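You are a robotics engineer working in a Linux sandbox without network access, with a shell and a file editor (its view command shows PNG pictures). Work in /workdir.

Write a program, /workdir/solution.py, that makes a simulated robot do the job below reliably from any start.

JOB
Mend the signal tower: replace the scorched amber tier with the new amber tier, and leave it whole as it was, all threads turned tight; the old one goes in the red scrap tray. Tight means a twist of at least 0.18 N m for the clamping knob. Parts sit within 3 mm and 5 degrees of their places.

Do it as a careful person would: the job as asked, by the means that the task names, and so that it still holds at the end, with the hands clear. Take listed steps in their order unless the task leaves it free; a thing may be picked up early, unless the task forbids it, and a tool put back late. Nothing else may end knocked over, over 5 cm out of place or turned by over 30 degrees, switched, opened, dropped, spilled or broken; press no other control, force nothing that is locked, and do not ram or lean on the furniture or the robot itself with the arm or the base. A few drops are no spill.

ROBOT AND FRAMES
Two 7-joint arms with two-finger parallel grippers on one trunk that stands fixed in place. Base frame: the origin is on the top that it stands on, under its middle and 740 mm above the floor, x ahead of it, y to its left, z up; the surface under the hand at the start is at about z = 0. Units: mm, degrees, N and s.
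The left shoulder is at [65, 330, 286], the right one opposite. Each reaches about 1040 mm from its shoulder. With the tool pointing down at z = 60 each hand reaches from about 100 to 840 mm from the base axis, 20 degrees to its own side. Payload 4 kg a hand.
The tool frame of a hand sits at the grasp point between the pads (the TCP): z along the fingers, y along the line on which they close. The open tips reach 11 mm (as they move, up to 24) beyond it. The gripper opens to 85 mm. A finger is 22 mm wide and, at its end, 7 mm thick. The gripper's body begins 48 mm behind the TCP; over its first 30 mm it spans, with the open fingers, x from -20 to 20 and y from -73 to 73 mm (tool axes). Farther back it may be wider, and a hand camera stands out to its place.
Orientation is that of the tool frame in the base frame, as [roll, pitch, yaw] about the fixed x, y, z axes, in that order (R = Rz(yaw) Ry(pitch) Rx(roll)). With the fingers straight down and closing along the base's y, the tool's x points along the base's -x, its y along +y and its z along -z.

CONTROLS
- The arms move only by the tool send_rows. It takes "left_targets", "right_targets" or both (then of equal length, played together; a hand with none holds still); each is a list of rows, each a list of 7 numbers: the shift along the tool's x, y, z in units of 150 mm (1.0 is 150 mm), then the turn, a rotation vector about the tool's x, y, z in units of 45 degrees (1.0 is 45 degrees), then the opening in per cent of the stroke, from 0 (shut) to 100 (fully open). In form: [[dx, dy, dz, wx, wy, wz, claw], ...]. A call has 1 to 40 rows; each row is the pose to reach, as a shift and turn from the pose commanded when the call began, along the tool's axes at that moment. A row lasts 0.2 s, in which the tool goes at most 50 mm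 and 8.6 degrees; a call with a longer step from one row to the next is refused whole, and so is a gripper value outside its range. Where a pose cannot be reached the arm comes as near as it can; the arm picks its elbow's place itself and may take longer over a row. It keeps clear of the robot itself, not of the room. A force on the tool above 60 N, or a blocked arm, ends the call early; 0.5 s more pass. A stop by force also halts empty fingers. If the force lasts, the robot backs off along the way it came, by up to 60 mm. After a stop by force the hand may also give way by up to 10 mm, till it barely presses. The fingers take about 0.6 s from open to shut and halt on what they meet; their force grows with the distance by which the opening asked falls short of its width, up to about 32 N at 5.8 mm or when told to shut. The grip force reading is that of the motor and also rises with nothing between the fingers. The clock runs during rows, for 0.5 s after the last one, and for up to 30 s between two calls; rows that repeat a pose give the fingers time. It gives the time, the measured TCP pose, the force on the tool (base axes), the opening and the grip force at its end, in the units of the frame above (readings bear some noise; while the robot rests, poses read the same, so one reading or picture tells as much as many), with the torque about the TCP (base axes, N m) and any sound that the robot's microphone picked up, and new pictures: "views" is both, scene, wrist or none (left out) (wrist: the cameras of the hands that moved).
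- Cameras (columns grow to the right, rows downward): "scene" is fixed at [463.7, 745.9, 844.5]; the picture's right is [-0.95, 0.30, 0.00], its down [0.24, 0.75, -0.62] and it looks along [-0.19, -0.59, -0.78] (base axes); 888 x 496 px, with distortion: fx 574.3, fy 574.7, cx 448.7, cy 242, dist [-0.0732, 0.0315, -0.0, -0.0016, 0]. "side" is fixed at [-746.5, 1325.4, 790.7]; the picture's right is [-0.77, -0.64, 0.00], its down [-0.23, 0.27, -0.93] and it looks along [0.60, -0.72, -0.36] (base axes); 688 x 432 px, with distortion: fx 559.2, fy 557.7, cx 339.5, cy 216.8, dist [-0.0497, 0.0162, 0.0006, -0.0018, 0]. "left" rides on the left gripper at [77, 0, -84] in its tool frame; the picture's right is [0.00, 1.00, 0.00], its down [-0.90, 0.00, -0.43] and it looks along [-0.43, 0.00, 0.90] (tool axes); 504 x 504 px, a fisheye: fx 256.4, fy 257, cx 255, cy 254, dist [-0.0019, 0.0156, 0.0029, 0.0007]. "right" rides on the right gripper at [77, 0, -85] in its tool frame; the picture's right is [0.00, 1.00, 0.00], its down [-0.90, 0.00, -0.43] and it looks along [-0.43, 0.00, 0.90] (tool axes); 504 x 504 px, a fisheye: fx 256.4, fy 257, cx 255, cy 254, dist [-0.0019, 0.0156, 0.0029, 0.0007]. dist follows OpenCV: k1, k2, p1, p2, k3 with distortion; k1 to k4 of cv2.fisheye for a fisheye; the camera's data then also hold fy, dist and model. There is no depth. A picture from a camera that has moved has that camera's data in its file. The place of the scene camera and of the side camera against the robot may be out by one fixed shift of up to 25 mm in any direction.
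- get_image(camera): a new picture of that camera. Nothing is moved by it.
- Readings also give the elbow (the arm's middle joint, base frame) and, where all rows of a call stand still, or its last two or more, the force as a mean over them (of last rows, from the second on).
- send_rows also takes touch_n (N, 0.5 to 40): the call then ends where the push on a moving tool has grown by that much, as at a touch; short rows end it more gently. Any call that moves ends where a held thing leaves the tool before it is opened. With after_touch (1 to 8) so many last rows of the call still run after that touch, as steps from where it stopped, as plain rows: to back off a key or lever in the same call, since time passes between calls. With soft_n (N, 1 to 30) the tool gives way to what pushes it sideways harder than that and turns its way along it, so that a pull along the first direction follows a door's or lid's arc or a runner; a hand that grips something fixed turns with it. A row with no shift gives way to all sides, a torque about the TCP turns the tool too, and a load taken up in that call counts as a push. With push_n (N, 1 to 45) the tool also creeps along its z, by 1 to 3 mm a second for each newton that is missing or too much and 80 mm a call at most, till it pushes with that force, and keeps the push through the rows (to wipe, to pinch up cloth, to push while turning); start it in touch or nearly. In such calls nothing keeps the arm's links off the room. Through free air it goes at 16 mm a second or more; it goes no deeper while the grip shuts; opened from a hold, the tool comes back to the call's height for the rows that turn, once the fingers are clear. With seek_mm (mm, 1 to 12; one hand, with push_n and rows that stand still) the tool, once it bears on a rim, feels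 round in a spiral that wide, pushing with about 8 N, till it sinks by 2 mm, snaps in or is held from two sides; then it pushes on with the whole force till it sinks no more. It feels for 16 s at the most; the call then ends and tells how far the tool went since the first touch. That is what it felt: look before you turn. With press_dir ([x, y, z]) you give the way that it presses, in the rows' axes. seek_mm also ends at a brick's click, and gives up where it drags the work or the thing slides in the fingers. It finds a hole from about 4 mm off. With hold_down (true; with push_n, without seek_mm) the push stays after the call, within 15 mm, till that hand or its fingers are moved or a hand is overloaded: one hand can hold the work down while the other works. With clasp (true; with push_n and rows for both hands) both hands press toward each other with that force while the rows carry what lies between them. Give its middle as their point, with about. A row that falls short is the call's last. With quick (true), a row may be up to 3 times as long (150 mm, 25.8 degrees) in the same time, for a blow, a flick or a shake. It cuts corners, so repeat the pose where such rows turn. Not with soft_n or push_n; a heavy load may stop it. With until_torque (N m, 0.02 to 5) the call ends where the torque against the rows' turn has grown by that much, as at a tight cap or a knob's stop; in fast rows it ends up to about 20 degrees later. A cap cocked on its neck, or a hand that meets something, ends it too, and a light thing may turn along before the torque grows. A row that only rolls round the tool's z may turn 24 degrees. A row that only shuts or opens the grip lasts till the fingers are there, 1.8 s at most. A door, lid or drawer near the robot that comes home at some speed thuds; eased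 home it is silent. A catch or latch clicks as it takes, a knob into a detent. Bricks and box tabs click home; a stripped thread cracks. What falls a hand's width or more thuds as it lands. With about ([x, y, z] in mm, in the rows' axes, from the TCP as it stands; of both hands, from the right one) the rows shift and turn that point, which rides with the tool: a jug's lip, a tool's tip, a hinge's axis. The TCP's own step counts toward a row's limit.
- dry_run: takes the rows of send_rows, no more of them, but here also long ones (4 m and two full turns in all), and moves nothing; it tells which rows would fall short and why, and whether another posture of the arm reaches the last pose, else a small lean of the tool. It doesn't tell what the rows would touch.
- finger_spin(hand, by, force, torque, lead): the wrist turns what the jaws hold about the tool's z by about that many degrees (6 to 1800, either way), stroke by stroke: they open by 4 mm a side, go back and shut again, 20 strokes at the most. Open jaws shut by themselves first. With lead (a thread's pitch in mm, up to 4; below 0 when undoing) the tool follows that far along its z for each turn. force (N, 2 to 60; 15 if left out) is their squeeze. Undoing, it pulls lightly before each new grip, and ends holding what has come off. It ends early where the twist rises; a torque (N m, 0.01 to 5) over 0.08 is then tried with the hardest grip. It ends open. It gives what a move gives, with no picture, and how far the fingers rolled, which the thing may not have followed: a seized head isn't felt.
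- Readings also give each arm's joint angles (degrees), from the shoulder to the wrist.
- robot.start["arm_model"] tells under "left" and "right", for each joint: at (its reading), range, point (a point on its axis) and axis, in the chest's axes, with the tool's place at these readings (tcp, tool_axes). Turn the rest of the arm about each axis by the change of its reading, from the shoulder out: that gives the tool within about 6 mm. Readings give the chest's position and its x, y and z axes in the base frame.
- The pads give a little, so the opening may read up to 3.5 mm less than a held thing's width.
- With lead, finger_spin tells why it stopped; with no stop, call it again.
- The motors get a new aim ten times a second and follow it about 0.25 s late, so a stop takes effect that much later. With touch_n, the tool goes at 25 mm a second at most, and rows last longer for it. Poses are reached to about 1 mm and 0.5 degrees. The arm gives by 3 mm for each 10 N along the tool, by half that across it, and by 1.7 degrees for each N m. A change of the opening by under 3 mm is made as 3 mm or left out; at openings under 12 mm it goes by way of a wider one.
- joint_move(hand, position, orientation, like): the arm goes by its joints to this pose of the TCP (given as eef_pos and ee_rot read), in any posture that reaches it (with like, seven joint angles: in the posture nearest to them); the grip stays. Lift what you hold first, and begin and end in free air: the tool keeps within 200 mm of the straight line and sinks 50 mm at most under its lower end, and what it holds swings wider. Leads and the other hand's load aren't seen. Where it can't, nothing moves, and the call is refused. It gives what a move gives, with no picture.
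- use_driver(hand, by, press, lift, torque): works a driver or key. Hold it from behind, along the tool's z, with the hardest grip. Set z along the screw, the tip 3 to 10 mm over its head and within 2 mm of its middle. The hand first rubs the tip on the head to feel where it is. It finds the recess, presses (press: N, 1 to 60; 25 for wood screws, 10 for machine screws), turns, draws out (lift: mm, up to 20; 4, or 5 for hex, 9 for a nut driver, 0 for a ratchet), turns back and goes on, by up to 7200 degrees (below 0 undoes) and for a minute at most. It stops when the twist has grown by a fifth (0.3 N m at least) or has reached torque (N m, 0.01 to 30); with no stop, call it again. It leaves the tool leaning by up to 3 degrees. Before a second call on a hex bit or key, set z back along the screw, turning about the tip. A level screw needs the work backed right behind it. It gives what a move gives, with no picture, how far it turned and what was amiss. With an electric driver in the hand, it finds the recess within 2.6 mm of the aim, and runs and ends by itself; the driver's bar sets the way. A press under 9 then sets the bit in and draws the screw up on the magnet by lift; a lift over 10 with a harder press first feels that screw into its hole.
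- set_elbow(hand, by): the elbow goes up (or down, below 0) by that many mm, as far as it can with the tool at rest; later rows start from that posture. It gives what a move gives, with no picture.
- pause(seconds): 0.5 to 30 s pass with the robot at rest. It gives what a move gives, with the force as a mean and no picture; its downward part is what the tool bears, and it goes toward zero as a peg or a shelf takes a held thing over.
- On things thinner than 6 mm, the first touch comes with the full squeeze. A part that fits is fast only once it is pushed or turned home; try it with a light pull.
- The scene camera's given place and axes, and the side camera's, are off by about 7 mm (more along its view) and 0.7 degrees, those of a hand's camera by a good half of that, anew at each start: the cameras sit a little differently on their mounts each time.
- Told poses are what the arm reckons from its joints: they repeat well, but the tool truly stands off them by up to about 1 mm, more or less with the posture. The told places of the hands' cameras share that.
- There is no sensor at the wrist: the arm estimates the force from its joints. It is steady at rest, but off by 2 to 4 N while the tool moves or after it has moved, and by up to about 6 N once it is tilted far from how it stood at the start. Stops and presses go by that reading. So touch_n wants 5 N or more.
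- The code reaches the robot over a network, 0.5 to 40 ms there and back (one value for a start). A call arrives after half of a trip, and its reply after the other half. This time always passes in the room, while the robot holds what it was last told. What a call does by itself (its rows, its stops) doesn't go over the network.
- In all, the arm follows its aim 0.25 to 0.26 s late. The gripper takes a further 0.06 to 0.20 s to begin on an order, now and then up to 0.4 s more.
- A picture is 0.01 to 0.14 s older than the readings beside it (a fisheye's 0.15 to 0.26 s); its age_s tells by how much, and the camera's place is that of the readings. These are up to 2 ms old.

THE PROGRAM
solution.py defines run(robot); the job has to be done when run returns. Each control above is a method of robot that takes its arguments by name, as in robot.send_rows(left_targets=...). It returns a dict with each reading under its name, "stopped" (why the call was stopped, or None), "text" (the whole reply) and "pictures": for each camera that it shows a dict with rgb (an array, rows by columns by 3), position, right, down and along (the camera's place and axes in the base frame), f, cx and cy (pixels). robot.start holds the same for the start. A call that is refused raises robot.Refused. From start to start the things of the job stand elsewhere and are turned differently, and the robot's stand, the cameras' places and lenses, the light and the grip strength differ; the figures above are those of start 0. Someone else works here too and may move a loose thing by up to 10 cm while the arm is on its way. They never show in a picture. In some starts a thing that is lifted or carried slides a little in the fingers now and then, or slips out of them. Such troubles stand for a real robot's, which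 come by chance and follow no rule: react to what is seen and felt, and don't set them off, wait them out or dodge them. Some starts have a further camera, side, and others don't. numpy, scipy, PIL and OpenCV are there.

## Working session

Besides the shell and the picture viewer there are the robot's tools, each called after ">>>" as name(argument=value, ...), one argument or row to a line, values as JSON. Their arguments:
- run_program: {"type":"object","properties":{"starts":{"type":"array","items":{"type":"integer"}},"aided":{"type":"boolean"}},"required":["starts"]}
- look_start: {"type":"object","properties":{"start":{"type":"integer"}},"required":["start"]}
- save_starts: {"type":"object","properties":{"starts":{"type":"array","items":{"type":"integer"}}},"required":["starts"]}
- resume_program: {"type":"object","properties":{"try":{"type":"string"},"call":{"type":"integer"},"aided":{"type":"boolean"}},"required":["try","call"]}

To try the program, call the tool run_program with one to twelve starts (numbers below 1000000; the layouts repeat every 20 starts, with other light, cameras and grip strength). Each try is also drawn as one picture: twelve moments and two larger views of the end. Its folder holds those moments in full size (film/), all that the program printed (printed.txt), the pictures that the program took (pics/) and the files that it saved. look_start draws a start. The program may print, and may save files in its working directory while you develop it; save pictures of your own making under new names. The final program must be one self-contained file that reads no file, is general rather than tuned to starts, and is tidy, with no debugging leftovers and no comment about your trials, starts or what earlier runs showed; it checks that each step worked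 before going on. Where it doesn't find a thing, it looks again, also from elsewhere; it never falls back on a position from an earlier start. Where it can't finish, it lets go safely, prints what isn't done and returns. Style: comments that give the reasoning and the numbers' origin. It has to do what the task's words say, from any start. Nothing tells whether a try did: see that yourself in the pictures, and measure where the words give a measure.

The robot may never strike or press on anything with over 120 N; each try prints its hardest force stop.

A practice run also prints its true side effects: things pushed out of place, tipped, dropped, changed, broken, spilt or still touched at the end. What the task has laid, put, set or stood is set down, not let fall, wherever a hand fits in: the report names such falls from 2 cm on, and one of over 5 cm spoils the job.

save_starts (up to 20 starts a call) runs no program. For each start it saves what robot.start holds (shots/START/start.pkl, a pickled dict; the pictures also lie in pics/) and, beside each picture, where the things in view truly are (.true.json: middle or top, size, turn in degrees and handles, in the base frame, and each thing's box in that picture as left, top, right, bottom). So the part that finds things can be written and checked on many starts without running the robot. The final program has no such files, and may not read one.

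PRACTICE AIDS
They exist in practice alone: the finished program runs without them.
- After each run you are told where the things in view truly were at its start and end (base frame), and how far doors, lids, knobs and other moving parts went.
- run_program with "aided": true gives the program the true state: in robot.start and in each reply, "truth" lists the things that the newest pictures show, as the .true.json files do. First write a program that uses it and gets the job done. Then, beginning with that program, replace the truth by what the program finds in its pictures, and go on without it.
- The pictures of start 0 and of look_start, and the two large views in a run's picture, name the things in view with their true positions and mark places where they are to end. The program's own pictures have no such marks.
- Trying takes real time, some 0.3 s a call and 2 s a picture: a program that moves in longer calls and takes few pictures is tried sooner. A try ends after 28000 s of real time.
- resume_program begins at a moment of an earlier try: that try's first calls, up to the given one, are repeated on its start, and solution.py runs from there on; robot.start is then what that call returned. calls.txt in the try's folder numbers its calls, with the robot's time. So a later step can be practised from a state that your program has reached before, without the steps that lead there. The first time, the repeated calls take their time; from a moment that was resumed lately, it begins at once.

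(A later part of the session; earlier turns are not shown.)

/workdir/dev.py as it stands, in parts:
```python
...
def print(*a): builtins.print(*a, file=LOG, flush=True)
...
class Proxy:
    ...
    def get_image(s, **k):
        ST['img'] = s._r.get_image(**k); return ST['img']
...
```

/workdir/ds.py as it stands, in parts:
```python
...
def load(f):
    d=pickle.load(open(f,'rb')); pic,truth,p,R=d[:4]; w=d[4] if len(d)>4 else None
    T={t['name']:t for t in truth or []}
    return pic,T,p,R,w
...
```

>>> run_program(
  starts=[31019,30006,31013,31014,30002,30010,30011,32000,32001,32003,32005,32007],
  aided=true,
)

```text
start 31019: the program ran to its end; ended at 724 s after 288 calls; force stops 0; side effects: none; picture: runs/016_start31019/film.png
truly, at the start (base frame, mm): green tier middle [365.0, 180.0, 54.0], turned -90.0 degrees; amber tier middle [429.0, 255.0, 18.0], turned 83.0 degrees; red tier middle [365.0, 180.0, 126.0], turned -90.0 degrees; buzzer middle [365.0, 180.0, 152.0], turned -90.0 degrees; clamping knob middle [365.0, 180.0, 172.0], turned -90.0 degrees; scorched amber tier middle [365.0, 180.0, 90.0], turned -90.0 degrees; red scrap tray top [365.0, 370.0, 4.0], turned -90.0 degrees; scrap tray middle [365.0, 370.0, 15.0], turned -90.0 degrees; tower leaflet middle [630.0, 295.0, 133.0], turned -101.0 degrees; red tape gun middle [304.0, 704.0, 29.0], turned 10.0 degrees
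truly, at the end (base frame, mm): green tier middle [365.0, 180.0, 54.0], turned -90.0 degrees; amber tier middle [365.0, 179.0, 90.0], turned -75.0 degrees; red tier middle [366.0, 180.0, 126.0], turned -90.0 degrees; buzzer middle [366.0, 179.0, 152.0], turned -91.0 degrees; clamping knob middle [365.0, 180.0, 172.0], turned -29.0 degrees; scorched amber tier middle [365.0, 370.0, 22.0], turned -60.0 degrees; red scrap tray top [365.0, 370.0, 4.0], turned -90.0 degrees; scrap tray middle [365.0, 370.0, 15.0], turned -90.0 degrees; tower leaflet middle [630.0, 295.0, 133.0], turned -101.0 degrees
The tower is mended, and the scorched tier is in the tray.

start 30006: the program ran to its end; ended at 763 s after 318 calls; force stops 0; side effects: none; picture: runs/016_start30006/film.png
truly, at the start (base frame, mm): green tier middle [365.0, 180.0, 54.0], turned -90.0 degrees; amber tier middle [447.0, 211.0, 18.0], turned -139.0 degrees; red tier middle [365.0, 180.0, 126.0], turned -90.0 degrees; buzzer middle [365.0, 180.0, 152.0], turned -90.0 degrees; clamping knob middle [365.0, 180.0, 172.0], turned -90.0 degrees; scorched amber tier middle [365.0, 180.0, 90.0], turned -90.0 degrees; red scrap tray top [365.0, 370.0, 4.0], turned -90.0 degrees; tower leaflet middle [623.0, 192.0, 133.0], turned -87.0 degrees; blue plug middle [232.0, -165.0, 6.0], turned 179.0 degrees; red plug middle [308.0, -205.0, 6.0], turned 179.0 degrees
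truly, at the end (base frame, mm): green tier middle [365.0, 180.0, 54.0], turned -90.0 degrees; amber tier middle [365.0, 180.0, 90.0], turned 73.0 degrees; red tier middle [364.0, 181.0, 126.0], turned -90.0 degrees; buzzer middle [366.0, 180.0, 152.0], turned -90.0 degrees; clamping knob middle [365.0, 180.0, 172.0], turned -18.0 degrees; scorched amber tier middle [364.0, 370.0, 22.0], turned -60.0 degrees; red scrap tray top [365.0, 370.0, 4.0], turned -90.0 degrees; tower leaflet middle [623.0, 192.0, 133.0], turned -87.0 degrees; scrap tray middle [365.0, 370.0, 15.0], turned -90.0 degrees
INJECT spot
new amber tier: injected
The tower is mended, and the scorched tier is in the tray.

start 31013: the program ran to its end; ended at 711 s after 288 calls; force stops 0; side effects: none; picture: runs/016_start31013/film.png
truly, at the start (base frame, mm): green tier middle [365.0, 180.0, 54.0], turned -90.0 degrees; amber tier middle [293.0, 86.0, 18.0], turned -33.0 degrees; red tier middle [365.0, 180.0, 126.0], turned -90.0 degrees; buzzer middle [365.0, 180.0, 152.0], turned -90.0 degrees; clamping knob middle [365.0, 180.0, 172.0], turned -90.0 degrees; scorched amber tier middle [365.0, 180.0, 90.0], turned -90.0 degrees; red scrap tray top [365.0, 370.0, 4.0], turned -90.0 degrees; tower leaflet middle [650.0, 73.0, 133.0], turned -99.0 degrees; blue plug middle [232.0, -165.0, 6.0], turned 179.0 degrees; red plug middle [308.0, -205.0, 6.0], turned 179.0 degrees; scrap tray middle [365.0, 370.0, 15.0], turned -90.0 degrees
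truly, at the end (base frame, mm): green tier middle [365.0, 180.0, 54.0], turned -90.0 degrees; amber tier middle [364.0, 180.0, 90.0], turned -23.0 degrees; red tier middle [365.0, 181.0, 126.0], turned -89.0 degrees; buzzer middle [365.0, 180.0, 152.0], turned -84.0 degrees; clamping knob middle [365.0, 180.0, 172.0], turned -41.0 degrees; scorched amber tier middle [365.0, 370.0, 22.0], turned -60.0 degrees; red scrap tray top [365.0, 370.0, 4.0], turned -90.0 degrees; scrap tray middle [365.0, 370.0, 15.0], turned -90.0 degrees; tower leaflet middle [650.0, 73.0, 133.0], turned -99.0 degrees
The tower is mended, and the scorched tier is in the tray.

start 31014: the program ran to its end; ended at 701 s after 271 calls; force stops 0; side effects: none; picture: runs/016_start31014/film.png
truly, at the start (base frame, mm): green tier middle [365.0, 230.0, 54.0], turned -90.0 degrees; amber tier middle [420.0, 10.0, 18.0], turned 7.0 degrees; red tier middle [365.0, 230.0, 126.0], turned -90.0 degrees; buzzer middle [365.0, 230.0, 152.0], turned -90.0 degrees; clamping knob middle [365.0, 230.0, 172.0], turned -90.0 degrees; scorched amber tier middle [365.0, 230.0, 90.0], turned -90.0 degrees; red scrap tray top [365.0, 420.0, 4.0], turned -90.0 degrees; scrap tray middle [365.0, 420.0, 15.0], turned -90.0 degrees; red plug middle [308.0, -155.0, 6.0], turned 179.0 degrees; blue plug middle [232.0, -115.0, 6.0], turned 179.0 degrees; tower leaflet middle [615.0, 300.0, 133.0], turned -81.0 degrees; black plug middle [346.0, -225.0, 6.0], turned 179.0 degrees
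truly, at the end (base frame, mm): green tier middle [366.0, 230.0, 54.0], turned -90.0 degrees; amber tier middle [365.0, 229.0, 90.0], turned 7.0 degrees; red tier middle [366.0, 230.0, 126.0], turned -90.0 degrees; buzzer middle [365.0, 230.0, 152.0], turned -91.0 degrees; clamping knob middle [365.0, 230.0, 172.0], turned -21.0 degrees; scorched amber tier middle [365.0, 420.0, 22.0], turned -59.0 degrees; red scrap tray top [365.0, 420.0, 4.0], turned -90.0 degrees; tower leaflet middle [615.0, 300.0, 133.0], turned -81.0 degrees; scrap tray middle [365.0, 420.0, 15.0], turned -90.0 degrees
The tower is mended, and the scorched tier is in the tray.

start 30002: the program ran to its end; ended at 784 s after 325 calls; force stops 0; side effects: none; picture: runs/016_start30002/film.png
truly, at the start (base frame, mm): green tier middle [365.0, 180.0, 54.0], turned -90.0 degrees; amber tier middle [253.0, 61.0, 18.0], turned 160.0 degrees; red tier middle [365.0, 180.0, 126.0], turned -90.0 degrees; buzzer middle [365.0, 180.0, 152.0], turned -90.0 degrees; clamping knob middle [365.0, 180.0, 172.0], turned -90.0 degrees; scorched amber tier middle [365.0, 180.0, 90.0], turned -90.0 degrees; red scrap tray top [365.0, 370.0, 4.0], turned -90.0 degrees; red tape gun middle [304.0, 704.0, 29.0], turned 10.0 degrees; scrap tray middle [365.0, 370.0, 15.0], turned -90.0 degrees; tower leaflet middle [617.0, 283.0, 133.0], turned -101.0 degrees
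truly, at the end (base frame, mm): green tier middle [365.0, 180.0, 54.0], turned -90.0 degrees; amber tier middle [365.0, 181.0, 90.0], turned 170.0 degrees; red tier middle [365.0, 180.0, 126.0], turned -90.0 degrees; buzzer middle [365.0, 180.0, 152.0], turned -91.0 degrees; clamping knob middle [365.0, 180.0, 172.0], turned 142.0 degrees; scorched amber tier middle [365.0, 369.0, 22.0], turned -67.0 degrees; red scrap tray top [365.0, 370.0, 4.0], turned -90.0 degrees; tower leaflet middle [617.0, 283.0, 133.0], turned -101.0 degrees; scrap tray middle [365.0, 370.0, 15.0], turned -90.0 degrees
INJECT drop clamping knob [364.7 180.4 232.1]
clamping knob: it is not between the fingers
INJECT spot
new amber tier: injected
The tower is mended, and the scorched tier is in the tray.

start 30010: the program ran to its end; ended at 777 s after 330 calls; force stops 0; side effects: none; picture: runs/016_start30010/film.png
truly, at the start (base frame, mm): green tier middle [365.0, 180.0, 54.0], turned -90.0 degrees; amber tier middle [210.0, 34.0, 18.0], turned -38.0 degrees; red tier middle [365.0, 180.0, 126.0], turned -90.0 degrees; buzzer middle [365.0, 180.0, 152.0], turned -90.0 degrees; clamping knob middle [365.0, 180.0, 172.0], turned -90.0 degrees; scorched amber tier middle [365.0, 180.0, 90.0], turned -90.0 degrees; red scrap tray top [365.0, 370.0, 4.0], turned -90.0 degrees; tower leaflet middle [549.0, 58.0, 133.0], turned -89.0 degrees; scrap tray middle [365.0, 370.0, 15.0], turned -90.0 degrees; red tape gun middle [304.0, 704.0, 29.0], turned 10.0 degrees
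truly, at the end (base frame, mm): green tier middle [365.0, 181.0, 54.0], turned -92.0 degrees; amber tier middle [365.0, 179.0, 90.0], turned -65.0 degrees; red tier middle [364.0, 180.0, 126.0], turned -17.0 degrees; buzzer middle [364.0, 180.0, 152.0], turned -73.0 degrees; clamping knob middle [365.0, 180.0, 172.0], turned 67.0 degrees; scorched amber tier middle [366.0, 370.0, 22.0], turned -57.0 degrees; red scrap tray top [365.0, 370.0, 4.0], turned -90.0 degrees; tower leaflet middle [549.0, 58.0, 133.0], turned -89.0 degrees; scrap tray middle [365.0, 370.0, 15.0], turned -90.0 degrees
INJECT drop red tier [364.3 180.9 167.1]
red tier: it is not between the fingers
INJECT drop scorched amber tier [364.  180.2 129. ]
scorched amber tier: it is not between the fingers
INJECT drop clamping knob [364.9 180.3 224.9]
clamping knob: it is not between the fingers
The tower is mended, and the scorched tier is in the tray.

start 30011: the program ran to its end; ended at 770 s after 309 calls; force stops 0; side effects: none; picture: runs/016_start30011/film.png
truly, at the start (base frame, mm): green tier middle [365.0, 180.0, 54.0], turned -90.0 degrees; amber tier middle [404.0, 18.0, 18.0], turned 50.0 degrees; red tier middle [365.0, 180.0, 126.0], turned -90.0 degrees; buzzer middle [365.0, 180.0, 152.0], turned -90.0 degrees; clamping knob middle [365.0, 180.0, 172.0], turned -90.0 degrees; scorched amber tier middle [365.0, 180.0, 90.0], turned -90.0 degrees; red scrap tray top [365.0, 370.0, 4.0], turned -90.0 degrees; tower leaflet middle [611.0, 220.0, 133.0], turned -81.0 degrees; blue plug middle [232.0, -165.0, 6.0], turned 180.0 degrees; red plug middle [308.0, -205.0, 6.0], turned 180.0 degrees; black plug middle [346.0, -275.0, 6.0], turned 180.0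 degrees
truly, at the end (base frame, mm): green tier middle [365.0, 180.0, 54.0], turned -90.0 degrees; amber tier middle [365.0, 179.0, 90.0], turned 80.0 degrees; red tier middle [365.0, 181.0, 126.0], turned -90.0 degrees; buzzer middle [365.0, 180.0, 152.0], turned -79.0 degrees; clamping knob middle [365.0, 180.0, 172.0], turned 135.0 degrees; scorched amber tier middle [365.0, 369.0, 22.0], turned -60.0 degrees; red scrap tray top [365.0, 370.0, 4.0], turned -90.0 degrees; tower leaflet middle [611.0, 220.0, 133.0], turned -81.0 degrees; scrap tray middle [365.0, 370.0, 15.0], turned -90.0 degrees
INJECT drop clamping knob [364.  180.3 224.9]
clamping knob: it is not between the fingers
INJECT spot
new amber tier: something is under it
The tower is mended, and the scorched tier is in the tray.

start 32000: the program ran to its end; ended at 718 s after 276 calls; force stops 0; side effects: none; picture: runs/016_start32000/film.png
truly, at the start (base frame, mm): green tier middle [365.0, 230.0, 54.0], turned -90.0 degrees; amber tier middle [216.0, 42.0, 18.0], turned 136.0 degrees; red tier middle [365.0, 230.0, 126.0], turned -90.0 degrees; buzzer middle [365.0, 230.0, 152.0], turned -90.0 degrees; clamping knob middle [365.0, 230.0, 172.0], turned -90.0 degrees; scorched amber tier middle [365.0, 230.0, 90.0], turned -90.0 degrees; red scrap tray top [365.0, 420.0, 4.0], turned -90.0 degrees; scrap tray middle [365.0, 420.0, 15.0], turned -90.0 degrees; red tape gun middle [304.0, 754.0, 29.0], turned 10.0 degrees
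truly, at the end (base frame, mm): green tier middle [365.0, 230.0, 54.0], turned -90.0 degrees; amber tier middle [365.0, 229.0, 90.0], turned 136.0 degrees; red tier middle [366.0, 230.0, 126.0], turned -90.0 degrees; buzzer middle [365.0, 230.0, 152.0], turned -90.0 degrees; clamping knob middle [365.0, 230.0, 172.0], turned -27.0 degrees; scorched amber tier middle [365.0, 420.0, 22.0], turned -60.0 degrees; red scrap tray top [365.0, 420.0, 4.0], turned -90.0 degrees; tower leaflet middle [588.0, 188.0, 133.0], turned -80.0 degrees; scrap tray middle [365.0, 420.0, 15.0], turned -90.0 degrees
The tower is mended, and the scorched tier is in the tray.

start 32001: the program ran to its end; ended at 718 s after 278 calls; force stops 0; side effects: none; picture: runs/016_start32001/film.png
truly, at the start (base frame, mm): green tier middle [365.0, 230.0, 54.0], turned -90.0 degrees; amber tier middle [258.0, 121.0, 18.0], turned 45.0 degrees; red tier middle [365.0, 230.0, 126.0], turned -90.0 degrees; buzzer middle [365.0, 230.0, 152.0], turned -90.0 degrees; clamping knob middle [365.0, 230.0, 172.0], turned -90.0 degrees; scorched amber tier middle [365.0, 230.0, 90.0], turned -90.0 degrees; red scrap tray top [365.0, 420.0, 4.0], turned -90.0 degrees; red plug middle [308.0, -155.0, 6.0], turned 179.0 degrees; blue plug middle [232.0, -115.0, 6.0], turned 179.0 degrees; scrap tray middle [365.0, 420.0, 15.0], turned -90.0 degrees; tower leaflet middle [613.0, 257.0, 133.0], turned -82.0 degrees; black plug middle [346.0, -225.0, 6.0], turned 179.0 degrees
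truly, at the end (base frame, mm): green tier middle [365.0, 230.0, 54.0], turned -90.0 degrees; amber tier middle [364.0, 230.0, 90.0], turned 45.0 degrees; red tier middle [365.0, 230.0, 126.0], turned -90.0 degrees; buzzer middle [365.0, 230.0, 152.0], turned -90.0 degrees; clamping knob middle [365.0, 230.0, 172.0], turned -20.0 degrees; scorched amber tier middle [367.0, 420.0, 22.0], turned -60.0 degrees; red scrap tray top [365.0, 420.0, 4.0], turned -90.0 degrees; tower leaflet middle [613.0, 257.0, 133.0], turned -82.0 degrees; scrap tray middle [365.0, 420.0, 15.0], turned -90.0 degrees
The tower is mended, and the scorched tier is in the tray.

start 32003: the program ran to its end; ended at 702 s after 277 calls; force stops 0; side effects: none; picture: runs/016_start32003/film.png
truly, at the start (base frame, mm): green tier middle [365.0, 280.0, 54.0], turned -90.0 degrees; amber tier middle [410.0, 139.0, 18.0], turned -81.0 degrees; red tier middle [365.0, 280.0, 126.0], turned -90.0 degrees; buzzer middle [365.0, 280.0, 152.0], turned -90.0 degrees; clamping knob middle [365.0, 280.0, 172.0], turned -90.0 degrees; scorched amber tier middle [365.0, 280.0, 90.0], turned -90.0 degrees; red scrap tray top [365.0, 470.0, 4.0], turned -90.0 degrees; scrap tray middle [365.0, 470.0, 15.0], turned -90.0 degrees; red plug middle [308.0, -105.0, 6.0], turned 180.0 degrees; blue plug middle [232.0, -65.0, 6.0], turned 180.0 degrees; black plug middle [346.0, -175.0, 6.0], turned 180.0 degrees; yellow plug middle [270.0, -190.0, 6.0], turned 180.0 degrees; tower leaflet middle [667.0, 308.0, 133.0], turned -92.0 degrees
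truly, at the end (base frame, mm): green tier middle [365.0, 280.0, 54.0], turned -90.0 degrees; amber tier middle [365.0, 279.0, 90.0], turned -80.0 degrees; red tier middle [365.0, 280.0, 126.0], turned -95.0 degrees; buzzer middle [365.0, 280.0, 152.0], turned -80.0 degrees; clamping knob middle [365.0, 280.0, 172.0], turned 165.0 degrees; scorched amber tier middle [366.0, 470.0, 22.0], turned -60.0 degrees; red scrap tray top [365.0, 470.0, 4.0], turned -90.0 degrees; scrap tray middle [365.0, 470.0, 15.0], turned -90.0 degrees; tower leaflet middle [667.0, 308.0, 133.0], turned -92.0 degrees
The tower is mended, and the scorched tier is in the tray.

start 32005: the program ran to its end; ended at 708 s after 278 calls; force stops 0; side effects: none; picture: runs/016_start32005/film.png
truly, at the start (base frame, mm): green tier middle [365.0, 180.0, 54.0], turned -90.0 degrees; amber tier middle [248.0, 31.0, 18.0], turned -2.0 degrees; red tier middle [365.0, 180.0, 126.0], turned -90.0 degrees; buzzer middle [365.0, 180.0, 152.0], turned -90.0 degrees; clamping knob middle [365.0, 180.0, 172.0], turned -90.0 degrees; scorched amber tier middle [365.0, 180.0, 90.0], turned -90.0 degrees; red scrap tray top [365.0, 370.0, 4.0], turned -90.0 degrees; scrap tray middle [365.0, 370.0, 15.0], turned -90.0 degrees; tower leaflet middle [611.0, 142.0, 133.0], turned -91.0 degrees; red tape gun middle [304.0, 704.0, 29.0], turned 10.0 degrees
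truly, at the end (base frame, mm): green tier middle [366.0, 180.0, 54.0], turned -90.0 degrees; amber tier middle [366.0, 180.0, 90.0], turned -2.0 degrees; red tier middle [366.0, 180.0, 126.0], turned -90.0 degrees; buzzer middle [366.0, 180.0, 152.0], turned -76.0 degrees; clamping knob middle [365.0, 180.0, 172.0], turned -31.0 degrees; scorched amber tier middle [364.0, 370.0, 22.0], turned -55.0 degrees; red scrap tray top [365.0, 370.0, 4.0], turned -90.0 degrees; tower leaflet middle [611.0, 142.0, 133.0], turned -91.0 degrees; scrap tray middle [365.0, 370.0, 15.0], turned -90.0 degrees
The tower is mended, and the scorched tier is in the tray.

start 32007: the program ran to its end; ended at 709 s after 275 calls; force stops 0; side effects: none; picture: runs/016_start32007/film.png
truly, at the start (base frame, mm): green tier middle [365.0, 180.0, 54.0], turned -90.0 degrees; amber tier middle [328.0, 88.0, 18.0], turned -167.0 degrees; red tier middle [365.0, 180.0, 126.0], turned -90.0 degrees; buzzer middle [365.0, 180.0, 152.0], turned -90.0 degrees; clamping knob middle [365.0, 180.0, 172.0], turned -90.0 degrees; scorched amber tier middle [365.0, 180.0, 90.0], turned -90.0 degrees; red scrap tray top [365.0, 370.0, 4.0], turned -90.0 degrees; scrap tray middle [365.0, 370.0, 15.0], turned -90.0 degrees; tower leaflet middle [653.0, 232.0, 133.0], turned -98.0 degrees; red tape gun middle [304.0, 704.0, 29.0], turned 10.0 degrees
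truly, at the end (base frame, mm): green tier middle [365.0, 180.0, 54.0], turned -90.0 degrees; amber tier middle [365.0, 180.0, 90.0], turned -148.0 degrees; red tier middle [365.0, 180.0, 126.0], turned -90.0 degrees; buzzer middle [366.0, 180.0, 152.0], turned -90.0 degrees; clamping knob middle [365.0, 180.0, 172.0], turned -9.0 degrees; scorched amber tier middle [365.0, 369.0, 22.0], turned -60.0 degrees; red scrap tray top [365.0, 370.0, 4.0], turned -90.0 degrees; scrap tray middle [365.0, 370.0, 15.0], turned -90.0 degrees; tower leaflet middle [653.0, 232.0, 133.0], turned -98.0 degrees
The tower is mended, and the scorched tier is in the tray.
```

```bash
cd /workdir; ls runs/016_start32003 | head -100 | tr '\n' ' '; echo; cat runs/016_start32003/log.txt | tail -32; tail -22 runs/016_start32003/calls.txt | cut -c1-220
```

```text
001_lookouts.pkl 002_lookouts.pkl 003_survey.pkl 004_survey.pkl 005_survey.pkl 006_survey.pkl 007_survey.pkl 008_views.pkl 009_reach_tower.pkl 010_set_down.pkl 011_set_down.pkl 012_views.pkl 013_views.pkl 014_reach_tower.pkl 015_set_down.pkl 016_set_down.pkl 017_views.pkl 018_views.pkl 019_reach_tower.pkl 020_set_down.pkl 021_set_down.pkl 022_views.pkl 023_views.pkl 024_reach_tower.pkl 025_scrap.pkl 026_set_down.pkl 027_set_down.pkl 028_views.pkl 029_views.pkl 030_reach_table.pkl 031_reach_table.pkl 032_aims.pkl 033_aims.pkl 034_views.pkl 035_views.pkl 036_reach_table.pkl 037_reach_table.pkl 038_aims.pkl 039_aims.pkl 040_views.pkl 041_views.pkl 042_reach_table.pkl 043_reach_table.pkl 044_aims.pkl 045_aims.pkl 046_views.pkl 047_views.pkl 048_reach_table.pkl 049_reach_table.pkl 050_aims.pkl 051_aims.pkl 052_aims.pkl 053_views.pkl calls.txt film film.png log.txt map.png pics printed.txt solution.py 
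   plan red ti [304.5 150.4   0. ] (-80, 0.0)
[433s #37] took red tier 56.4 [30.7, 5.6, -5.8, 117.1, 0.4, 57.3, -136.7]
   hand [435s #38] [363.8 280.4 188.8] err [-1.2 -0.6 -0.2] rel [ -0.7  -0.1 -36.7] tilt -0.0 lean 0 w 55.6
   hand [437s #39] [364.6 279.7 177.1] err [-0.4 -0.3  0.1] rel [ -0.4  -0.1 -36.8] tilt -0.3 lean 0 w 55.6
   go {'step': 5, 'touch_n': 8} to [365.  279.8 134.8] at [365.1 280.3 145. ] F [-0.4, -0.6, 0.8] T [0.01, 0.05, -0.01] stopped in row 16 (left hand): the force on the to
   cal red ti [364.7 280.3 107.1] err [-0.3  0.3 -0.9] mount [0.19, -1.6, 1.67, -0.03, -0.2, -0.09] rod [364.6 280.1]
[447s #40] found red tier [364.7 280.3 107.1] err [-0.3  0.3 -0.9]
   plan buzzer [491.3 344.8   0. ] (-110, 0.0)
[450s #41] found buzzer [490.6 344.9   0. ] err [-0.4 -0.1  0. ]
   plan buzzer [490.6 344.9   0. ] (-100, 0.0)
[465s #43] took buzzer 55.2 [4.0, 20.9, 8.7, 96.5, -3.8, 62.8, -73.8]
   hand [468s #44] [364.8 280.4 203.4] err [-0.2  0.4  0.4] rel [ -0.3   0.3 -21.4] tilt 0.6 lean 0 w 55.2
   hand [470s #45] [364.8 280.5 176.9] err [-0.2  0.5 -0.1] rel [ -0.4   0.7 -21.6] tilt 1.2 lean 0 w 55.2
   go {'step': 5, 'touch_n': 8} to [365.2 279.8 155.6] at [365.3 279.5 165.9] F [-0.7, -0.8, 1.8] T [0.05, 0.0, 0.1] stopped in row 9 (left hand): the force on the too
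   cal buzzer [364.9 279.5 143.2] err [-0.1 -0.5 -0.8] mount [0.21, -1.6, 1.64, -0.02, -0.21, -0.1] rod [364.6 280.1]
[478s #46] found buzzer [364.9 279.5 143.2] err [-0.1 -0.5 -0.8]
   plan clampi [490.3 220.7   0. ] (-90, 0.0)
[480s #47] found clamping knob [490.3 220.8   0. ] err [ 0.3 -0.2 -0.5]
   plan clampi [490.3 220.8   0. ] (-90, 0.0)
[496s #49] took clamping knob 31.6 [18.8, 22.2, 6.8, 94.5, -3.1, 63.1, -101.1]
   hand [498s #50] [364.2 279.9 197.6] err [-0.8 -0.1 -0.9] rel [ -0.3   0.2 -27.1] tilt 1.3 lean 0 w 31.6
   hand [500s #51] [364.7 279.1 177.7] err [-0.3 -0.9 -0.8] rel [ -0.4  -0.3 -27.5] tilt 0.9 lean 0 w 31.6
   hand [502s #52] [364.5 280.6 176.7] err [-0.5 -0.4 -0.8] rel [ -0.3   0.  -27. ] tilt 0.9 lean 0 w 31.6
   go {'step': 5, 'touch_n': 8} to [364.8 280.6 183. ] at [364.8 280.  192.4] F [-0.7, -0.2, 2.1] T [-0.09, 0.22, 0.0] stopped in row 5 (left hand): the force on the too
   go {'push_n': 5} to [364.8 280.  192.4] at [364.9 279.9 191.3] F [1.1, -4.4, 3.1] T [-0.01, 0.31, 0.14] 
   go {'step': 2.5, 'touch_n': 14} to [364.9 279.9 205.3] at [365.  279.9 191.4] F [0.8, -0.8, 2.3] T [0.18, 0.23, 0.16] stopped in row 5 (left hand): the force on the too
   spin 577.3 [365.  279.9 189.6] 47.2 840.0 None -429.79965093290906
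   spin 637.0 [364.6 280.7 187.7] 47.2 720.0 None -429.60837797168324
   spin 689.1 [365.1 279.8 186.7] 47.2 398.0 the twist at the wrist rose to the torque asked for -250.61535895166708
[699s #53] found clamping knob [364.4 280.3 160.1] err [-0.6  0.3  0.6]
The tower is mended, and the scorched tier is in the tray.
cpu 20.468438114999998
256 498.8 s send_rows
257 499.8 s pause
258 499.8 s get_image
259 500.7 s send_rows
260 501.7 s pause
261 501.7 s get_image
262 503.3 s send_rows
263 508.2 s send_rows
264 510.4 s send_rows
265 511.8 s send_rows
266 512.5 s send_rows
267 577.3 s finger_spin
268 637.0 s finger_spin
269 689.1 s finger_spin
270 690.1 s send_rows
271 691.0 s send_rows
272 693.1 s set_elbow
273 698.1 s send_rows
274 699.1 s pause
275 699.1 s get_image
276 701.0 s send_rows
277 701.8 s set_elbow
```

View /workdir/runs/016_start32003/film.png

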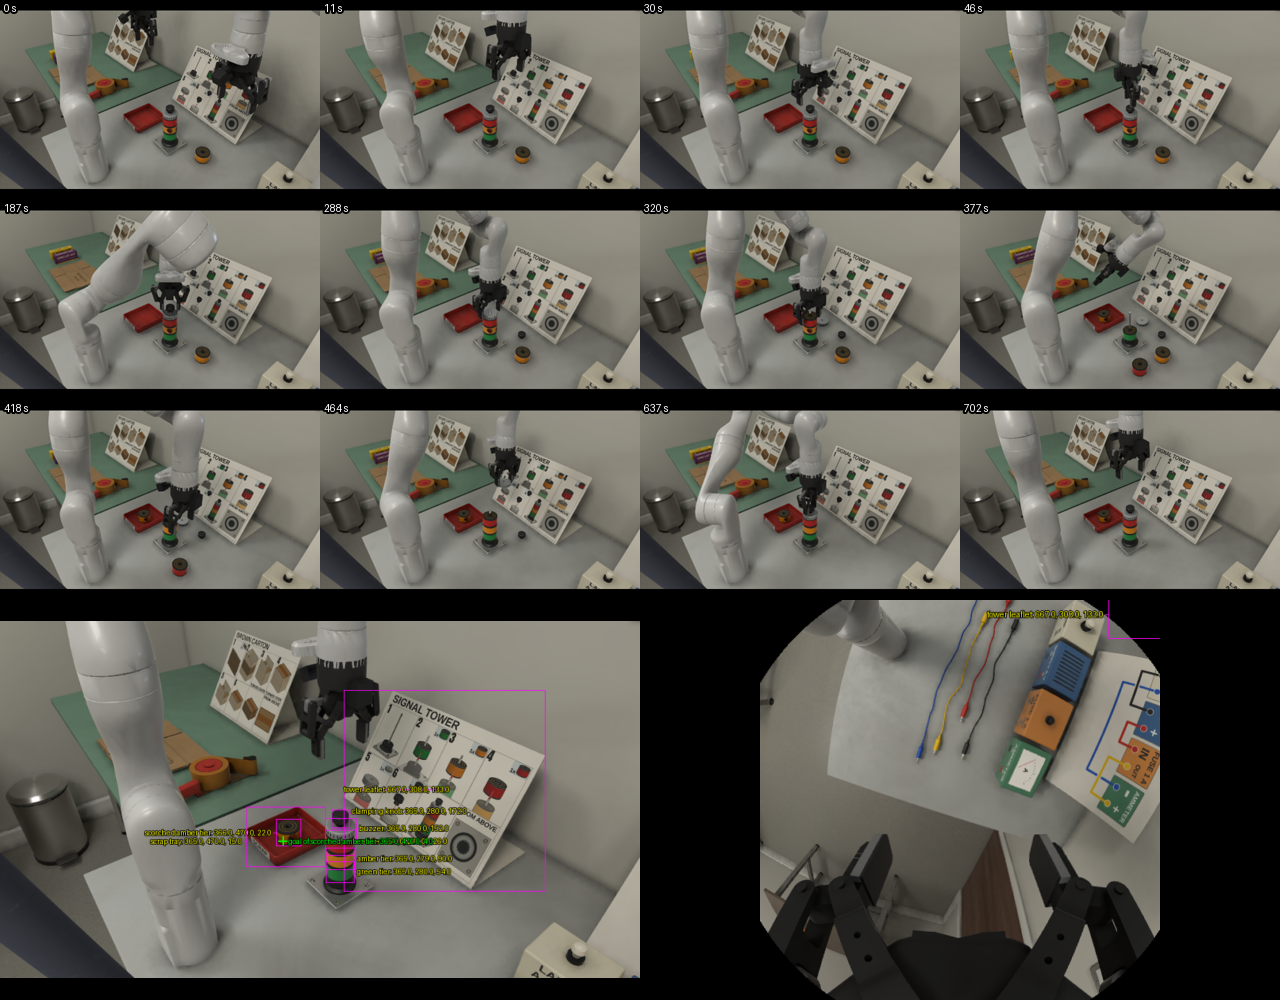

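```bash
cd /workdir && cat > solution.py <<'EOF'
import numpy as np
def run(robot):
    def knob():
        r = robot.get_image(camera='left')
        for t in r.get('truth') or []:
            if t['name'] == 'clamping knob': return {k: t[k] for k in t if k in ('yaw', 'turn', 'turned', 'centre', 'yaw_deg')}
    def show(tag):
        r = robot.pause(seconds=1.0)
        print(tag, 'hand yaw', r['left_ee_rot'][2], 'Tz', r['left_torque'][2], 'w', r['left_gripper_width'], knob())
    show('open')
    robot.send_rows(left_targets=[[0] * 7])
    show('shut')
    # tool z points down: a positive roll about it is clockwise from above = tightening
    for i in range(6):
        robot.send_rows(left_targets=[[0, 0, 0, 0, 0, 1.0 / 45, 0]] * 2)
        show('tighten')
    for i in range(14):
        robot.send_rows(left_targets=[[0, 0, 0, 0, 0, -1.5 / 45, 0]] * 2)
        show('undo')
EOF
grep -n finger_spin runs/016_start32007/calls.txt | tail -1; grep -n finger_spin runs/016_start30010/calls.txt | tail -1; python3 - <<'EOF'
import pickle,glob
p=pickle.load(open(sorted(glob.glob('/workdir/runs/016_start32007/*.pkl'))[-1],'rb'))
print([t for t in p[1] if 'knob' in t['name']])
EOF
```

```text
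267:267 697.1 s finger_spin
321:321 763.7 s finger_spin
[{'name': 'clamping knob', 'centre': [365.0, 180.0, 172.0], 'size': [32.0, 32.0, 25.0], 'yaw': -9.0, 'tilt': 0, 'foot_top_z': [160.0, 185.0]}]
```

>>> resume_program(
  try="016_start32003",
  call=269,
  aided=true,
)

```text
start 32003: the program ran to its end; ended at 744 s after 65 calls; force stops 0; side effects: st knob is still touched; picture: runs/017_start32003/film.png
truly, at the start (base frame, mm): green tier middle [365.0, 280.0, 54.0], turned -90.0 degrees; amber tier middle [410.0, 139.0, 18.0], turned -81.0 degrees; red tier middle [365.0, 280.0, 126.0], turned -90.0 degrees; buzzer middle [365.0, 280.0, 152.0], turned -90.0 degrees; clamping knob middle [365.0, 280.0, 172.0], turned -90.0 degrees; scorched amber tier middle [365.0, 280.0, 90.0], turned -90.0 degrees; red scrap tray top [365.0, 470.0, 4.0], turned -90.0 degrees; scrap tray middle [365.0, 470.0, 15.0], turned -90.0 degrees; red plug middle [308.0, -105.0, 6.0], turned 180.0 degrees; blue plug middle [232.0, -65.0, 6.0], turned 180.0 degrees; black plug middle [346.0, -175.0, 6.0], turned 180.0 degrees; yellow plug middle [270.0, -190.0, 6.0], turned 180.0 degrees; tower leaflet middle [667.0, 308.0, 133.0], turned -92.0 degrees
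truly, at the end (base frame, mm): green tier middle [365.0, 280.0, 54.0], turned -90.0 degrees; amber tier middle [365.0, 279.0, 90.0], turned -80.0 degrees; red tier middle [365.0, 280.0, 126.0], turned -95.0 degrees; buzzer middle [365.0, 280.0, 152.0], turned -80.0 degrees; clamping knob middle [365.0, 280.0, 172.0], turned -180.0 degrees; scorched amber tier middle [366.0, 470.0, 22.0], turned -60.0 degrees; red scrap tray top [365.0, 470.0, 4.0], turned -90.0 degrees; scrap tray middle [365.0, 470.0, 15.0], turned -90.0 degrees; tower leaflet middle [667.0, 308.0, 133.0], turned -92.0 degrees; blue plug middle [232.0, -65.0, 6.0], turned 180.0 degrees; red plug middle [308.0, -105.0, 6.0], turned 180.0 degrees
open hand yaw -70.6 Tz 0.04 w 47.2 {'centre': [365.0, 280.0, 172.0], 'yaw': 165.0}
shut hand yaw -70.6 Tz 0.25 w 31.6 {'centre': [365.0, 280.0, 172.0], 'yaw': 165.0}
tighten hand yaw -71.3 Tz 0.22 w 31.6 {'centre': [365.0, 280.0, 172.0], 'yaw': 164.0}
tighten hand yaw -72.2 Tz 0.03 w 31.6 {'centre': [365.0, 280.0, 172.0], 'yaw': 163.0}
tighten hand yaw -73.2 Tz 0.15 w 31.6 {'centre': [365.0, 280.0, 172.0], 'yaw': 163.0}
tighten hand yaw -74.0 Tz 0.15 w 31.6 {'centre': [365.0, 280.0, 172.0], 'yaw': 162.0}
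tighten hand yaw -75.5 Tz 0.25 w 31.6 {'centre': [365.0, 280.0, 172.0], 'yaw': 161.0}
tighten hand yaw -76.3 Tz 0.06 w 31.6 {'centre': [365.0, 280.0, 172.0], 'yaw': 161.0}
undo hand yaw -75.2 Tz -0.02 w 31.6 {'centre': [365.0, 280.0, 172.0], 'yaw': 162.0}
undo hand yaw -73.8 Tz 0.11 w 31.6 {'centre': [365.0, 280.0, 172.0], 'yaw': 163.0}
undo hand yaw -72.4 Tz -0.14 w 31.6 {'centre': [365.0, 280.0, 172.0], 'yaw': 164.0}
undo hand yaw -70.8 Tz 0.07 w 31.6 {'centre': [365.0, 280.0, 172.0], 'yaw': 166.0}
undo hand yaw -69.3 Tz 0.05 w 31.6 {'centre': [365.0, 280.0, 172.0], 'yaw': 167.0}
undo hand yaw -67.9 Tz 0.12 w 31.6 {'centre': [365.0, 280.0, 172.0], 'yaw': 169.0}
undo hand yaw -66.1 Tz -0.07 w 31.6 {'centre': [365.0, 280.0, 172.0], 'yaw': 170.0}
undo hand yaw -64.7 Tz -0.05 w 31.6 {'centre': [365.0, 280.0, 172.0], 'yaw': 172.0}
undo hand yaw -63.3 Tz 0.1 w 31.6 {'centre': [365.0, 280.0, 172.0], 'yaw': 173.0}
undo hand yaw -61.9 Tz -0.04 w 31.6 {'centre': [365.0, 280.0, 172.0], 'yaw': 174.0}
undo hand yaw -60.3 Tz 0.11 w 31.6 {'centre': [365.0, 280.0, 172.0], 'yaw': 176.0}
undo hand yaw -58.9 Tz 0.03 w 31.6 {'centre': [365.0, 280.0, 172.0], 'yaw': 177.0}
undo hand yaw -57.2 Tz 0.01 w 31.6 {'centre': [365.0, 280.0, 172.0], 'yaw': 179.0}
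undo hand yaw -55.8 Tz 0.02 w 31.6 {'centre': [365.0, 280.0, 172.0], 'yaw': -180.0}
```

>>> resume_program(
  try="016_start32007",
  call=267,
  aided=true,
)

```text
start 32007: the program ran to its end; ended at 750 s after 65 calls; force stops 0; side effects: st knob is still touched; picture: runs/018_start32007/film.png
truly, at the start (base frame, mm): green tier middle [365.0, 180.0, 54.0], turned -90.0 degrees; amber tier middle [328.0, 88.0, 18.0], turned -167.0 degrees; red tier middle [365.0, 180.0, 126.0], turned -90.0 degrees; buzzer middle [365.0, 180.0, 152.0], turned -90.0 degrees; clamping knob middle [365.0, 180.0, 172.0], turned -90.0 degrees; scorched amber tier middle [365.0, 180.0, 90.0], turned -90.0 degrees; red scrap tray top [365.0, 370.0, 4.0], turned -90.0 degrees; scrap tray middle [365.0, 370.0, 15.0], turned -90.0 degrees; tower leaflet middle [653.0, 232.0, 133.0], turned -98.0 degrees; red tape gun middle [304.0, 704.0, 29.0], turned 10.0 degrees
truly, at the end (base frame, mm): green tier middle [365.0, 180.0, 54.0], turned -90.0 degrees; amber tier middle [365.0, 180.0, 90.0], turned -148.0 degrees; red tier middle [365.0, 180.0, 126.0], turned -90.0 degrees; buzzer middle [366.0, 180.0, 152.0], turned -90.0 degrees; clamping knob middle [365.0, 180.0, 172.0], turned 6.0 degrees; scorched amber tier middle [365.0, 369.0, 22.0], turned -60.0 degrees; red scrap tray top [365.0, 370.0, 4.0], turned -90.0 degrees; scrap tray middle [365.0, 370.0, 15.0], turned -90.0 degrees; tower leaflet middle [653.0, 232.0, 133.0], turned -98.0 degrees; blue plug middle [232.0, -165.0, 6.0], turned 179.0 degrees; red plug middle [308.0, -205.0, 6.0], turned 179.0 degrees
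open hand yaw -70.4 Tz 0.02 w 47.2 {'centre': [365.0, 180.0, 172.0], 'yaw': -9.0}
shut hand yaw -70.3 Tz 0.17 w 31.6 {'centre': [365.0, 180.0, 172.0], 'yaw': -9.0}
tighten hand yaw -71.2 Tz 0.34 w 31.6 {'centre': [365.0, 180.0, 172.0], 'yaw': -10.0}
tighten hand yaw -72.2 Tz 0.14 w 31.6 {'centre': [365.0, 180.0, 172.0], 'yaw': -10.0}
tighten hand yaw -73.1 Tz 0.18 w 31.6 {'centre': [365.0, 180.0, 172.0], 'yaw': -11.0}
tighten hand yaw -74.1 Tz 0.28 w 31.6 {'centre': [365.0, 180.0, 172.0], 'yaw': -12.0}
tighten hand yaw -75.4 Tz 0.12 w 31.6 {'centre': [365.0, 180.0, 172.0], 'yaw': -13.0}
tighten hand yaw -76.1 Tz 0.21 w 31.2 {'centre': [365.0, 180.0, 172.0], 'yaw': -13.0}
undo hand yaw -75.2 Tz -0.06 w 31.6 {'centre': [365.0, 180.0, 172.0], 'yaw': -13.0}
undo hand yaw -73.8 Tz -0.06 w 31.6 {'centre': [365.0, 180.0, 172.0], 'yaw': -12.0}
undo hand yaw -72.1 Tz -0.15 w 31.6 {'centre': [365.0, 180.0, 172.0], 'yaw': -10.0}
undo hand yaw -70.7 Tz -0.03 w 31.6 {'centre': [365.0, 180.0, 172.0], 'yaw': -9.0}
undo hand yaw -69.3 Tz 0.09 w 31.6 {'centre': [365.0, 180.0, 172.0], 'yaw': -7.0}
undo hand yaw -67.6 Tz -0.1 w 31.6 {'centre': [365.0, 180.0, 172.0], 'yaw': -6.0}
undo hand yaw -66.0 Tz -0.11 w 31.6 {'centre': [365.0, 180.0, 172.0], 'yaw': -4.0}
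undo hand yaw -64.6 Tz 0.04 w 31.6 {'centre': [365.0, 180.0, 172.0], 'yaw': -3.0}
undo hand yaw -63.2 Tz -0.01 w 31.6 {'centre': [365.0, 180.0, 172.0], 'yaw': -2.0}
undo hand yaw -61.8 Tz 0.11 w 31.6 {'centre': [365.0, 180.0, 172.0], 'yaw': 0.0}
undo hand yaw -60.0 Tz -0.02 w 31.6 {'centre': [365.0, 180.0, 172.0], 'yaw': 1.0}
undo hand yaw -58.6 Tz 0.12 w 31.6 {'centre': [365.0, 180.0, 172.0], 'yaw': 3.0}
undo hand yaw -57.2 Tz 0.1 w 31.6 {'centre': [365.0, 180.0, 172.0], 'yaw': 4.0}
undo hand yaw -55.7 Tz -0.03 w 31.6 {'centre': [365.0, 180.0, 172.0], 'yaw': 6.0}
```

```bash
cd /workdir; cat > solution.py <<'EOF'
import numpy as np
def run(robot):
    def knob():
        r = robot.get_image(camera='left')
        for t in r.get('truth') or []:
            if t['name'] == 'clamping knob': return t['yaw']
    def show(tag):
        T = []
        for _ in range(8):
            r = robot.pause(seconds=0.5); T.append(r['left_torque'][2])
        print(tag, r['left_ee_rot'][2], 'Tz %.2f sd %.2f' % (np.mean(T), np.std(T)), 'knob', knob(), 'g', r['left_grip_force'])
    show('open')
    robot.send_rows(left_targets=[[0] * 7])
    show('shut')
    for i in range(16):
        robot.send_rows(left_targets=[[0, 0, 0, 0, 0, 7.0 / 45, 0]] * 2)
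        show('ti')
    for i in range(14):
        robot.send_rows(left_targets=[[0, 0, 0, 0, 0, -7 / 45, 0]] * 2)
        show('un')
EOF
```

```text
(no output)
```

>>> resume_program(
  try="016_start32003",
  call=269,
  aided=true,
)

```text
start 32003: the program ran to its end; ended at 984 s after 319 calls; force stops 0; side effects: st knob is still touched; picture: runs/019_start32003/film.png
truly, at the start (base frame, mm): green tier middle [365.0, 280.0, 54.0], turned -90.0 degrees; amber tier middle [410.0, 139.0, 18.0], turned -81.0 degrees; red tier middle [365.0, 280.0, 126.0], turned -90.0 degrees; buzzer middle [365.0, 280.0, 152.0], turned -90.0 degrees; clamping knob middle [365.0, 280.0, 172.0], turned -90.0 degrees; scorched amber tier middle [365.0, 280.0, 90.0], turned -90.0 degrees; red scrap tray top [365.0, 470.0, 4.0], turned -90.0 degrees; scrap tray middle [365.0, 470.0, 15.0], turned -90.0 degrees; red plug middle [308.0, -105.0, 6.0], turned 180.0 degrees; blue plug middle [232.0, -65.0, 6.0], turned 180.0 degrees; black plug middle [346.0, -175.0, 6.0], turned 180.0 degrees; yellow plug middle [270.0, -190.0, 6.0], turned 180.0 degrees; tower leaflet middle [667.0, 308.0, 133.0], turned -92.0 degrees
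truly, at the end (base frame, mm): green tier middle [365.0, 280.0, 54.0], turned -90.0 degrees; amber tier middle [365.0, 279.0, 90.0], turned -80.0 degrees; red tier middle [365.0, 280.0, 126.0], turned -95.0 degrees; buzzer middle [365.0, 280.0, 152.0], turned -80.0 degrees; clamping knob middle [365.0, 280.0, 173.0], turned -113.0 degrees; scorched amber tier middle [366.0, 470.0, 22.0], turned -60.0 degrees; red scrap tray top [365.0, 470.0, 4.0], turned -90.0 degrees; scrap tray middle [365.0, 470.0, 15.0], turned -90.0 degrees; tower leaflet middle [667.0, 308.0, 133.0], turned -92.0 degrees; blue plug middle [232.0, -65.0, 6.0], turned 180.0 degrees; red plug middle [308.0, -105.0, 6.0], turned 180.0 degrees
open -70.6 Tz 0.04 sd 0.00 knob 165.0 g 0.0
shut -70.6 Tz 0.09 sd 0.06 knob 165.0 g 31.6
ti -77.5 Tz 0.15 sd 0.12 knob 160.0 g 31.8
ti -84.4 Tz 0.15 sd 0.07 knob 159.0 g 31.6
ti -91.4 Tz 0.21 sd 0.04 knob 154.0 g 32.3
ti -98.5 Tz 0.28 sd 0.07 knob 150.0 g 31.8
ti -105.6 Tz 0.09 sd 0.10 knob 150.0 g 32.2
ti -112.3 Tz 0.29 sd 0.07 knob 149.0 g 31.8
ti -119.4 Tz 0.21 sd 0.15 knob 149.0 g 31.6
ti -126.6 Tz 0.10 sd 0.12 knob 149.0 g 31.9
ti -133.5 Tz 0.30 sd 0.11 knob 148.0 g 31.6
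ti -140.5 Tz 0.13 sd 0.14 knob 148.0 g 31.6
ti -147.8 Tz 0.06 sd 0.16 knob 147.0 g 31.7
ti -154.5 Tz 0.20 sd 0.14 knob 147.0 g 32.0
ti -161.6 Tz 0.18 sd 0.13 knob 147.0 g 32.2
ti -168.4 Tz 0.16 sd 0.17 knob 147.0 g 31.9
ti -175.4 Tz 0.30 sd 0.21 knob 146.0 g 32.4
ti 177.4 Tz 0.20 sd 0.20 knob 146.0 g 31.8
un -175.7 Tz 0.16 sd 0.19 knob 153.0 g 31.8
un -168.6 Tz 0.13 sd 0.16 knob 160.0 g 31.5
un -161.9 Tz 0.05 sd 0.13 knob 167.0 g 31.5
un -154.5 Tz -0.01 sd 0.13 knob 175.0 g 32.1
un -147.5 Tz 0.02 sd 0.14 knob -177.0 g 32.0
un -140.8 Tz 0.19 sd 0.14 knob -171.0 g 31.6
un -133.5 Tz 0.14 sd 0.01 knob -163.0 g 31.6
un -126.7 Tz 0.12 sd 0.00 knob -156.0 g 31.7
un -119.7 Tz 0.18 sd 0.03 knob -149.0 g 31.9
un -112.4 Tz 0.22 sd 0.03 knob -142.0 g 31.6
un -105.4 Tz 0.09 sd 0.01 knob -134.0 g 32.3
un -98.5 Tz 0.03 sd 0.02 knob -127.0 g 32.2
un -91.5 Tz 0.21 sd 0.03 knob -120.0 g 31.5
un -84.5 Tz 0.24 sd 0.01 knob -113.0 g 31.7
```

>>> resume_program(
  try="016_start32007",
  call=267,
  aided=true,
)

```text
start 32007: the program ran to its end; ended at 985 s after 319 calls; force stops 0; side effects: st knob is still touched; picture: runs/020_start32007/film.png
truly, at the start (base frame, mm): green tier middle [365.0, 180.0, 54.0], turned -90.0 degrees; amber tier middle [328.0, 88.0, 18.0], turned -167.0 degrees; red tier middle [365.0, 180.0, 126.0], turned -90.0 degrees; buzzer middle [365.0, 180.0, 152.0], turned -90.0 degrees; clamping knob middle [365.0, 180.0, 172.0], turned -90.0 degrees; scorched amber tier middle [365.0, 180.0, 90.0], turned -90.0 degrees; red scrap tray top [365.0, 370.0, 4.0], turned -90.0 degrees; scrap tray middle [365.0, 370.0, 15.0], turned -90.0 degrees; tower leaflet middle [653.0, 232.0, 133.0], turned -98.0 degrees; red tape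 gun middle [304.0, 704.0, 29.0], turned 10.0 degrees
truly, at the end (base frame, mm): green tier middle [365.0, 180.0, 54.0], turned -90.0 degrees; amber tier middle [365.0, 180.0, 90.0], turned -148.0 degrees; red tier middle [365.0, 180.0, 126.0], turned -90.0 degrees; buzzer middle [366.0, 180.0, 152.0], turned -90.0 degrees; clamping knob middle [365.0, 180.0, 173.0], turned 66.0 degrees; scorched amber tier middle [365.0, 369.0, 22.0], turned -60.0 degrees; red scrap tray top [365.0, 370.0, 4.0], turned -90.0 degrees; scrap tray middle [365.0, 370.0, 15.0], turned -90.0 degrees; tower leaflet middle [653.0, 232.0, 133.0], turned -98.0 degrees; blue plug middle [232.0, -165.0, 6.0], turned 179.0 degrees; red plug middle [308.0, -205.0, 6.0], turned 179.0 degrees
open -70.4 Tz 0.02 sd 0.00 knob -9.0 g 0.0
shut -70.4 Tz 0.01 sd 0.17 knob -9.0 g 38.8
ti -77.4 Tz 0.05 sd 0.17 knob -14.0 g 38.9
ti -84.3 Tz 0.06 sd 0.14 knob -19.0 g 38.3
ti -91.2 Tz 0.20 sd 0.14 knob -24.0 g 39.1
ti -98.5 Tz 0.04 sd 0.14 knob -26.0 g 39.0
ti -105.6 Tz -0.05 sd 0.12 knob -26.0 g 38.5
ti -112.2 Tz 0.04 sd 0.05 knob -27.0 g 39.1
ti -119.3 Tz -0.01 sd 0.08 knob -27.0 g 39.2
ti -126.6 Tz 0.15 sd 0.08 knob -27.0 g 38.8
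ti -133.3 Tz 0.22 sd 0.05 knob -28.0 g 39.2
ti -140.7 Tz 0.03 sd 0.06 knob -28.0 g 39.3
ti -147.5 Tz 0.09 sd 0.09 knob -28.0 g 38.5
ti -154.6 Tz -0.05 sd 0.06 knob -28.0 g 38.9
ti -161.4 Tz 0.05 sd 0.16 knob -28.0 g 38.9
ti -168.2 Tz 0.29 sd 0.12 knob -29.0 g 38.8
ti -175.3 Tz -0.03 sd 0.14 knob -29.0 g 39.1
ti 177.5 Tz 0.14 sd 0.16 knob -29.0 g 38.7
un -175.9 Tz -0.16 sd 0.16 knob -27.0 g 38.5
un -168.7 Tz -0.15 sd 0.05 knob -20.0 g 39.0
un -161.7 Tz -0.10 sd 0.11 knob -13.0 g 38.6
un -154.8 Tz -0.05 sd 0.11 knob -6.0 g 39.1
un -147.7 Tz -0.01 sd 0.07 knob 2.0 g 38.7
un -140.5 Tz 0.07 sd 0.07 knob 9.0 g 38.7
un -133.6 Tz 0.15 sd 0.01 knob 16.0 g 39.4
un -126.8 Tz 0.09 sd 0.00 knob 23.0 g 38.9
un -119.5 Tz 0.07 sd 0.01 knob 30.0 g 38.7
un -112.9 Tz 0.07 sd 0.00 knob 37.0 g 38.6
un -105.3 Tz 0.12 sd 0.01 knob 44.0 g 38.9
un -98.5 Tz 0.01 sd 0.02 knob 52.0 g 38.8
un -91.8 Tz -0.00 sd 0.01 knob 59.0 g 38.9
un -84.4 Tz 0.04 sd 0.02 knob 66.0 g 38.2
```

```bash
cd /workdir && grep -n -B4 finger_spin runs/016_start32007/calls.txt | head -6; cat > solution.py <<'EOF'
import numpy as np
def run(robot):
    def knob():
        r = robot.get_image(camera='left')
        for t in r.get('truth') or []:
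            if t['name'] == 'clamping knob': return t['yaw']
    def show(tag):
        T = []
        for _ in range(6):
            r = robot.pause(seconds=0.5); T.append(r['left_torque'][2])
        return f"{tag} sd {np.std(T):.2f} knob {knob()}"
    print(show('open'))
    robot.send_rows(left_targets=[[0] * 7])
    print(show('shut'))
    def roll(deg, step=7, **k):
        n = int(abs(deg) / step + .99)
        return robot.send_rows(left_targets=[[0, 0, 0, 0, 0, deg * (i + 1) / n / 45, 0] for i in range(n)], **k)
    o = []
    for i in range(8):
        roll(7); o.append(knob())
    print('tighten by 7:', o)
    o = []
    for i in range(16):
        roll(-4); o.append(show(''))
    print('undo by 4:', o)
    for T in (0.1, 0.15, 0.2, 0.3, 0.4, 0.5, 0.6, 0.8):
        k0 = knob(); y0 = robot.pause(seconds=0.5)['left_ee_rot'][2]
        r = roll(80, 2, until_torque=T); k1 = knob()
        print(T, 'from', k0, 'to', k1, 'hand', round(r['left_ee_rot'][2] - y0), 'Tz', r['left_torque'][2], bool(r['stopped']))
        roll((k1 - k0 + 180) % 360 - 180)
EOF
```

```text
34-34 49.8 s send_rows
35-35 50.8 s pause
36-36 50.8 s get_image
37-37 51.6 s send_rows
38:38 127.9 s finger_spin
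39:39 199.3 s finger_spin
```

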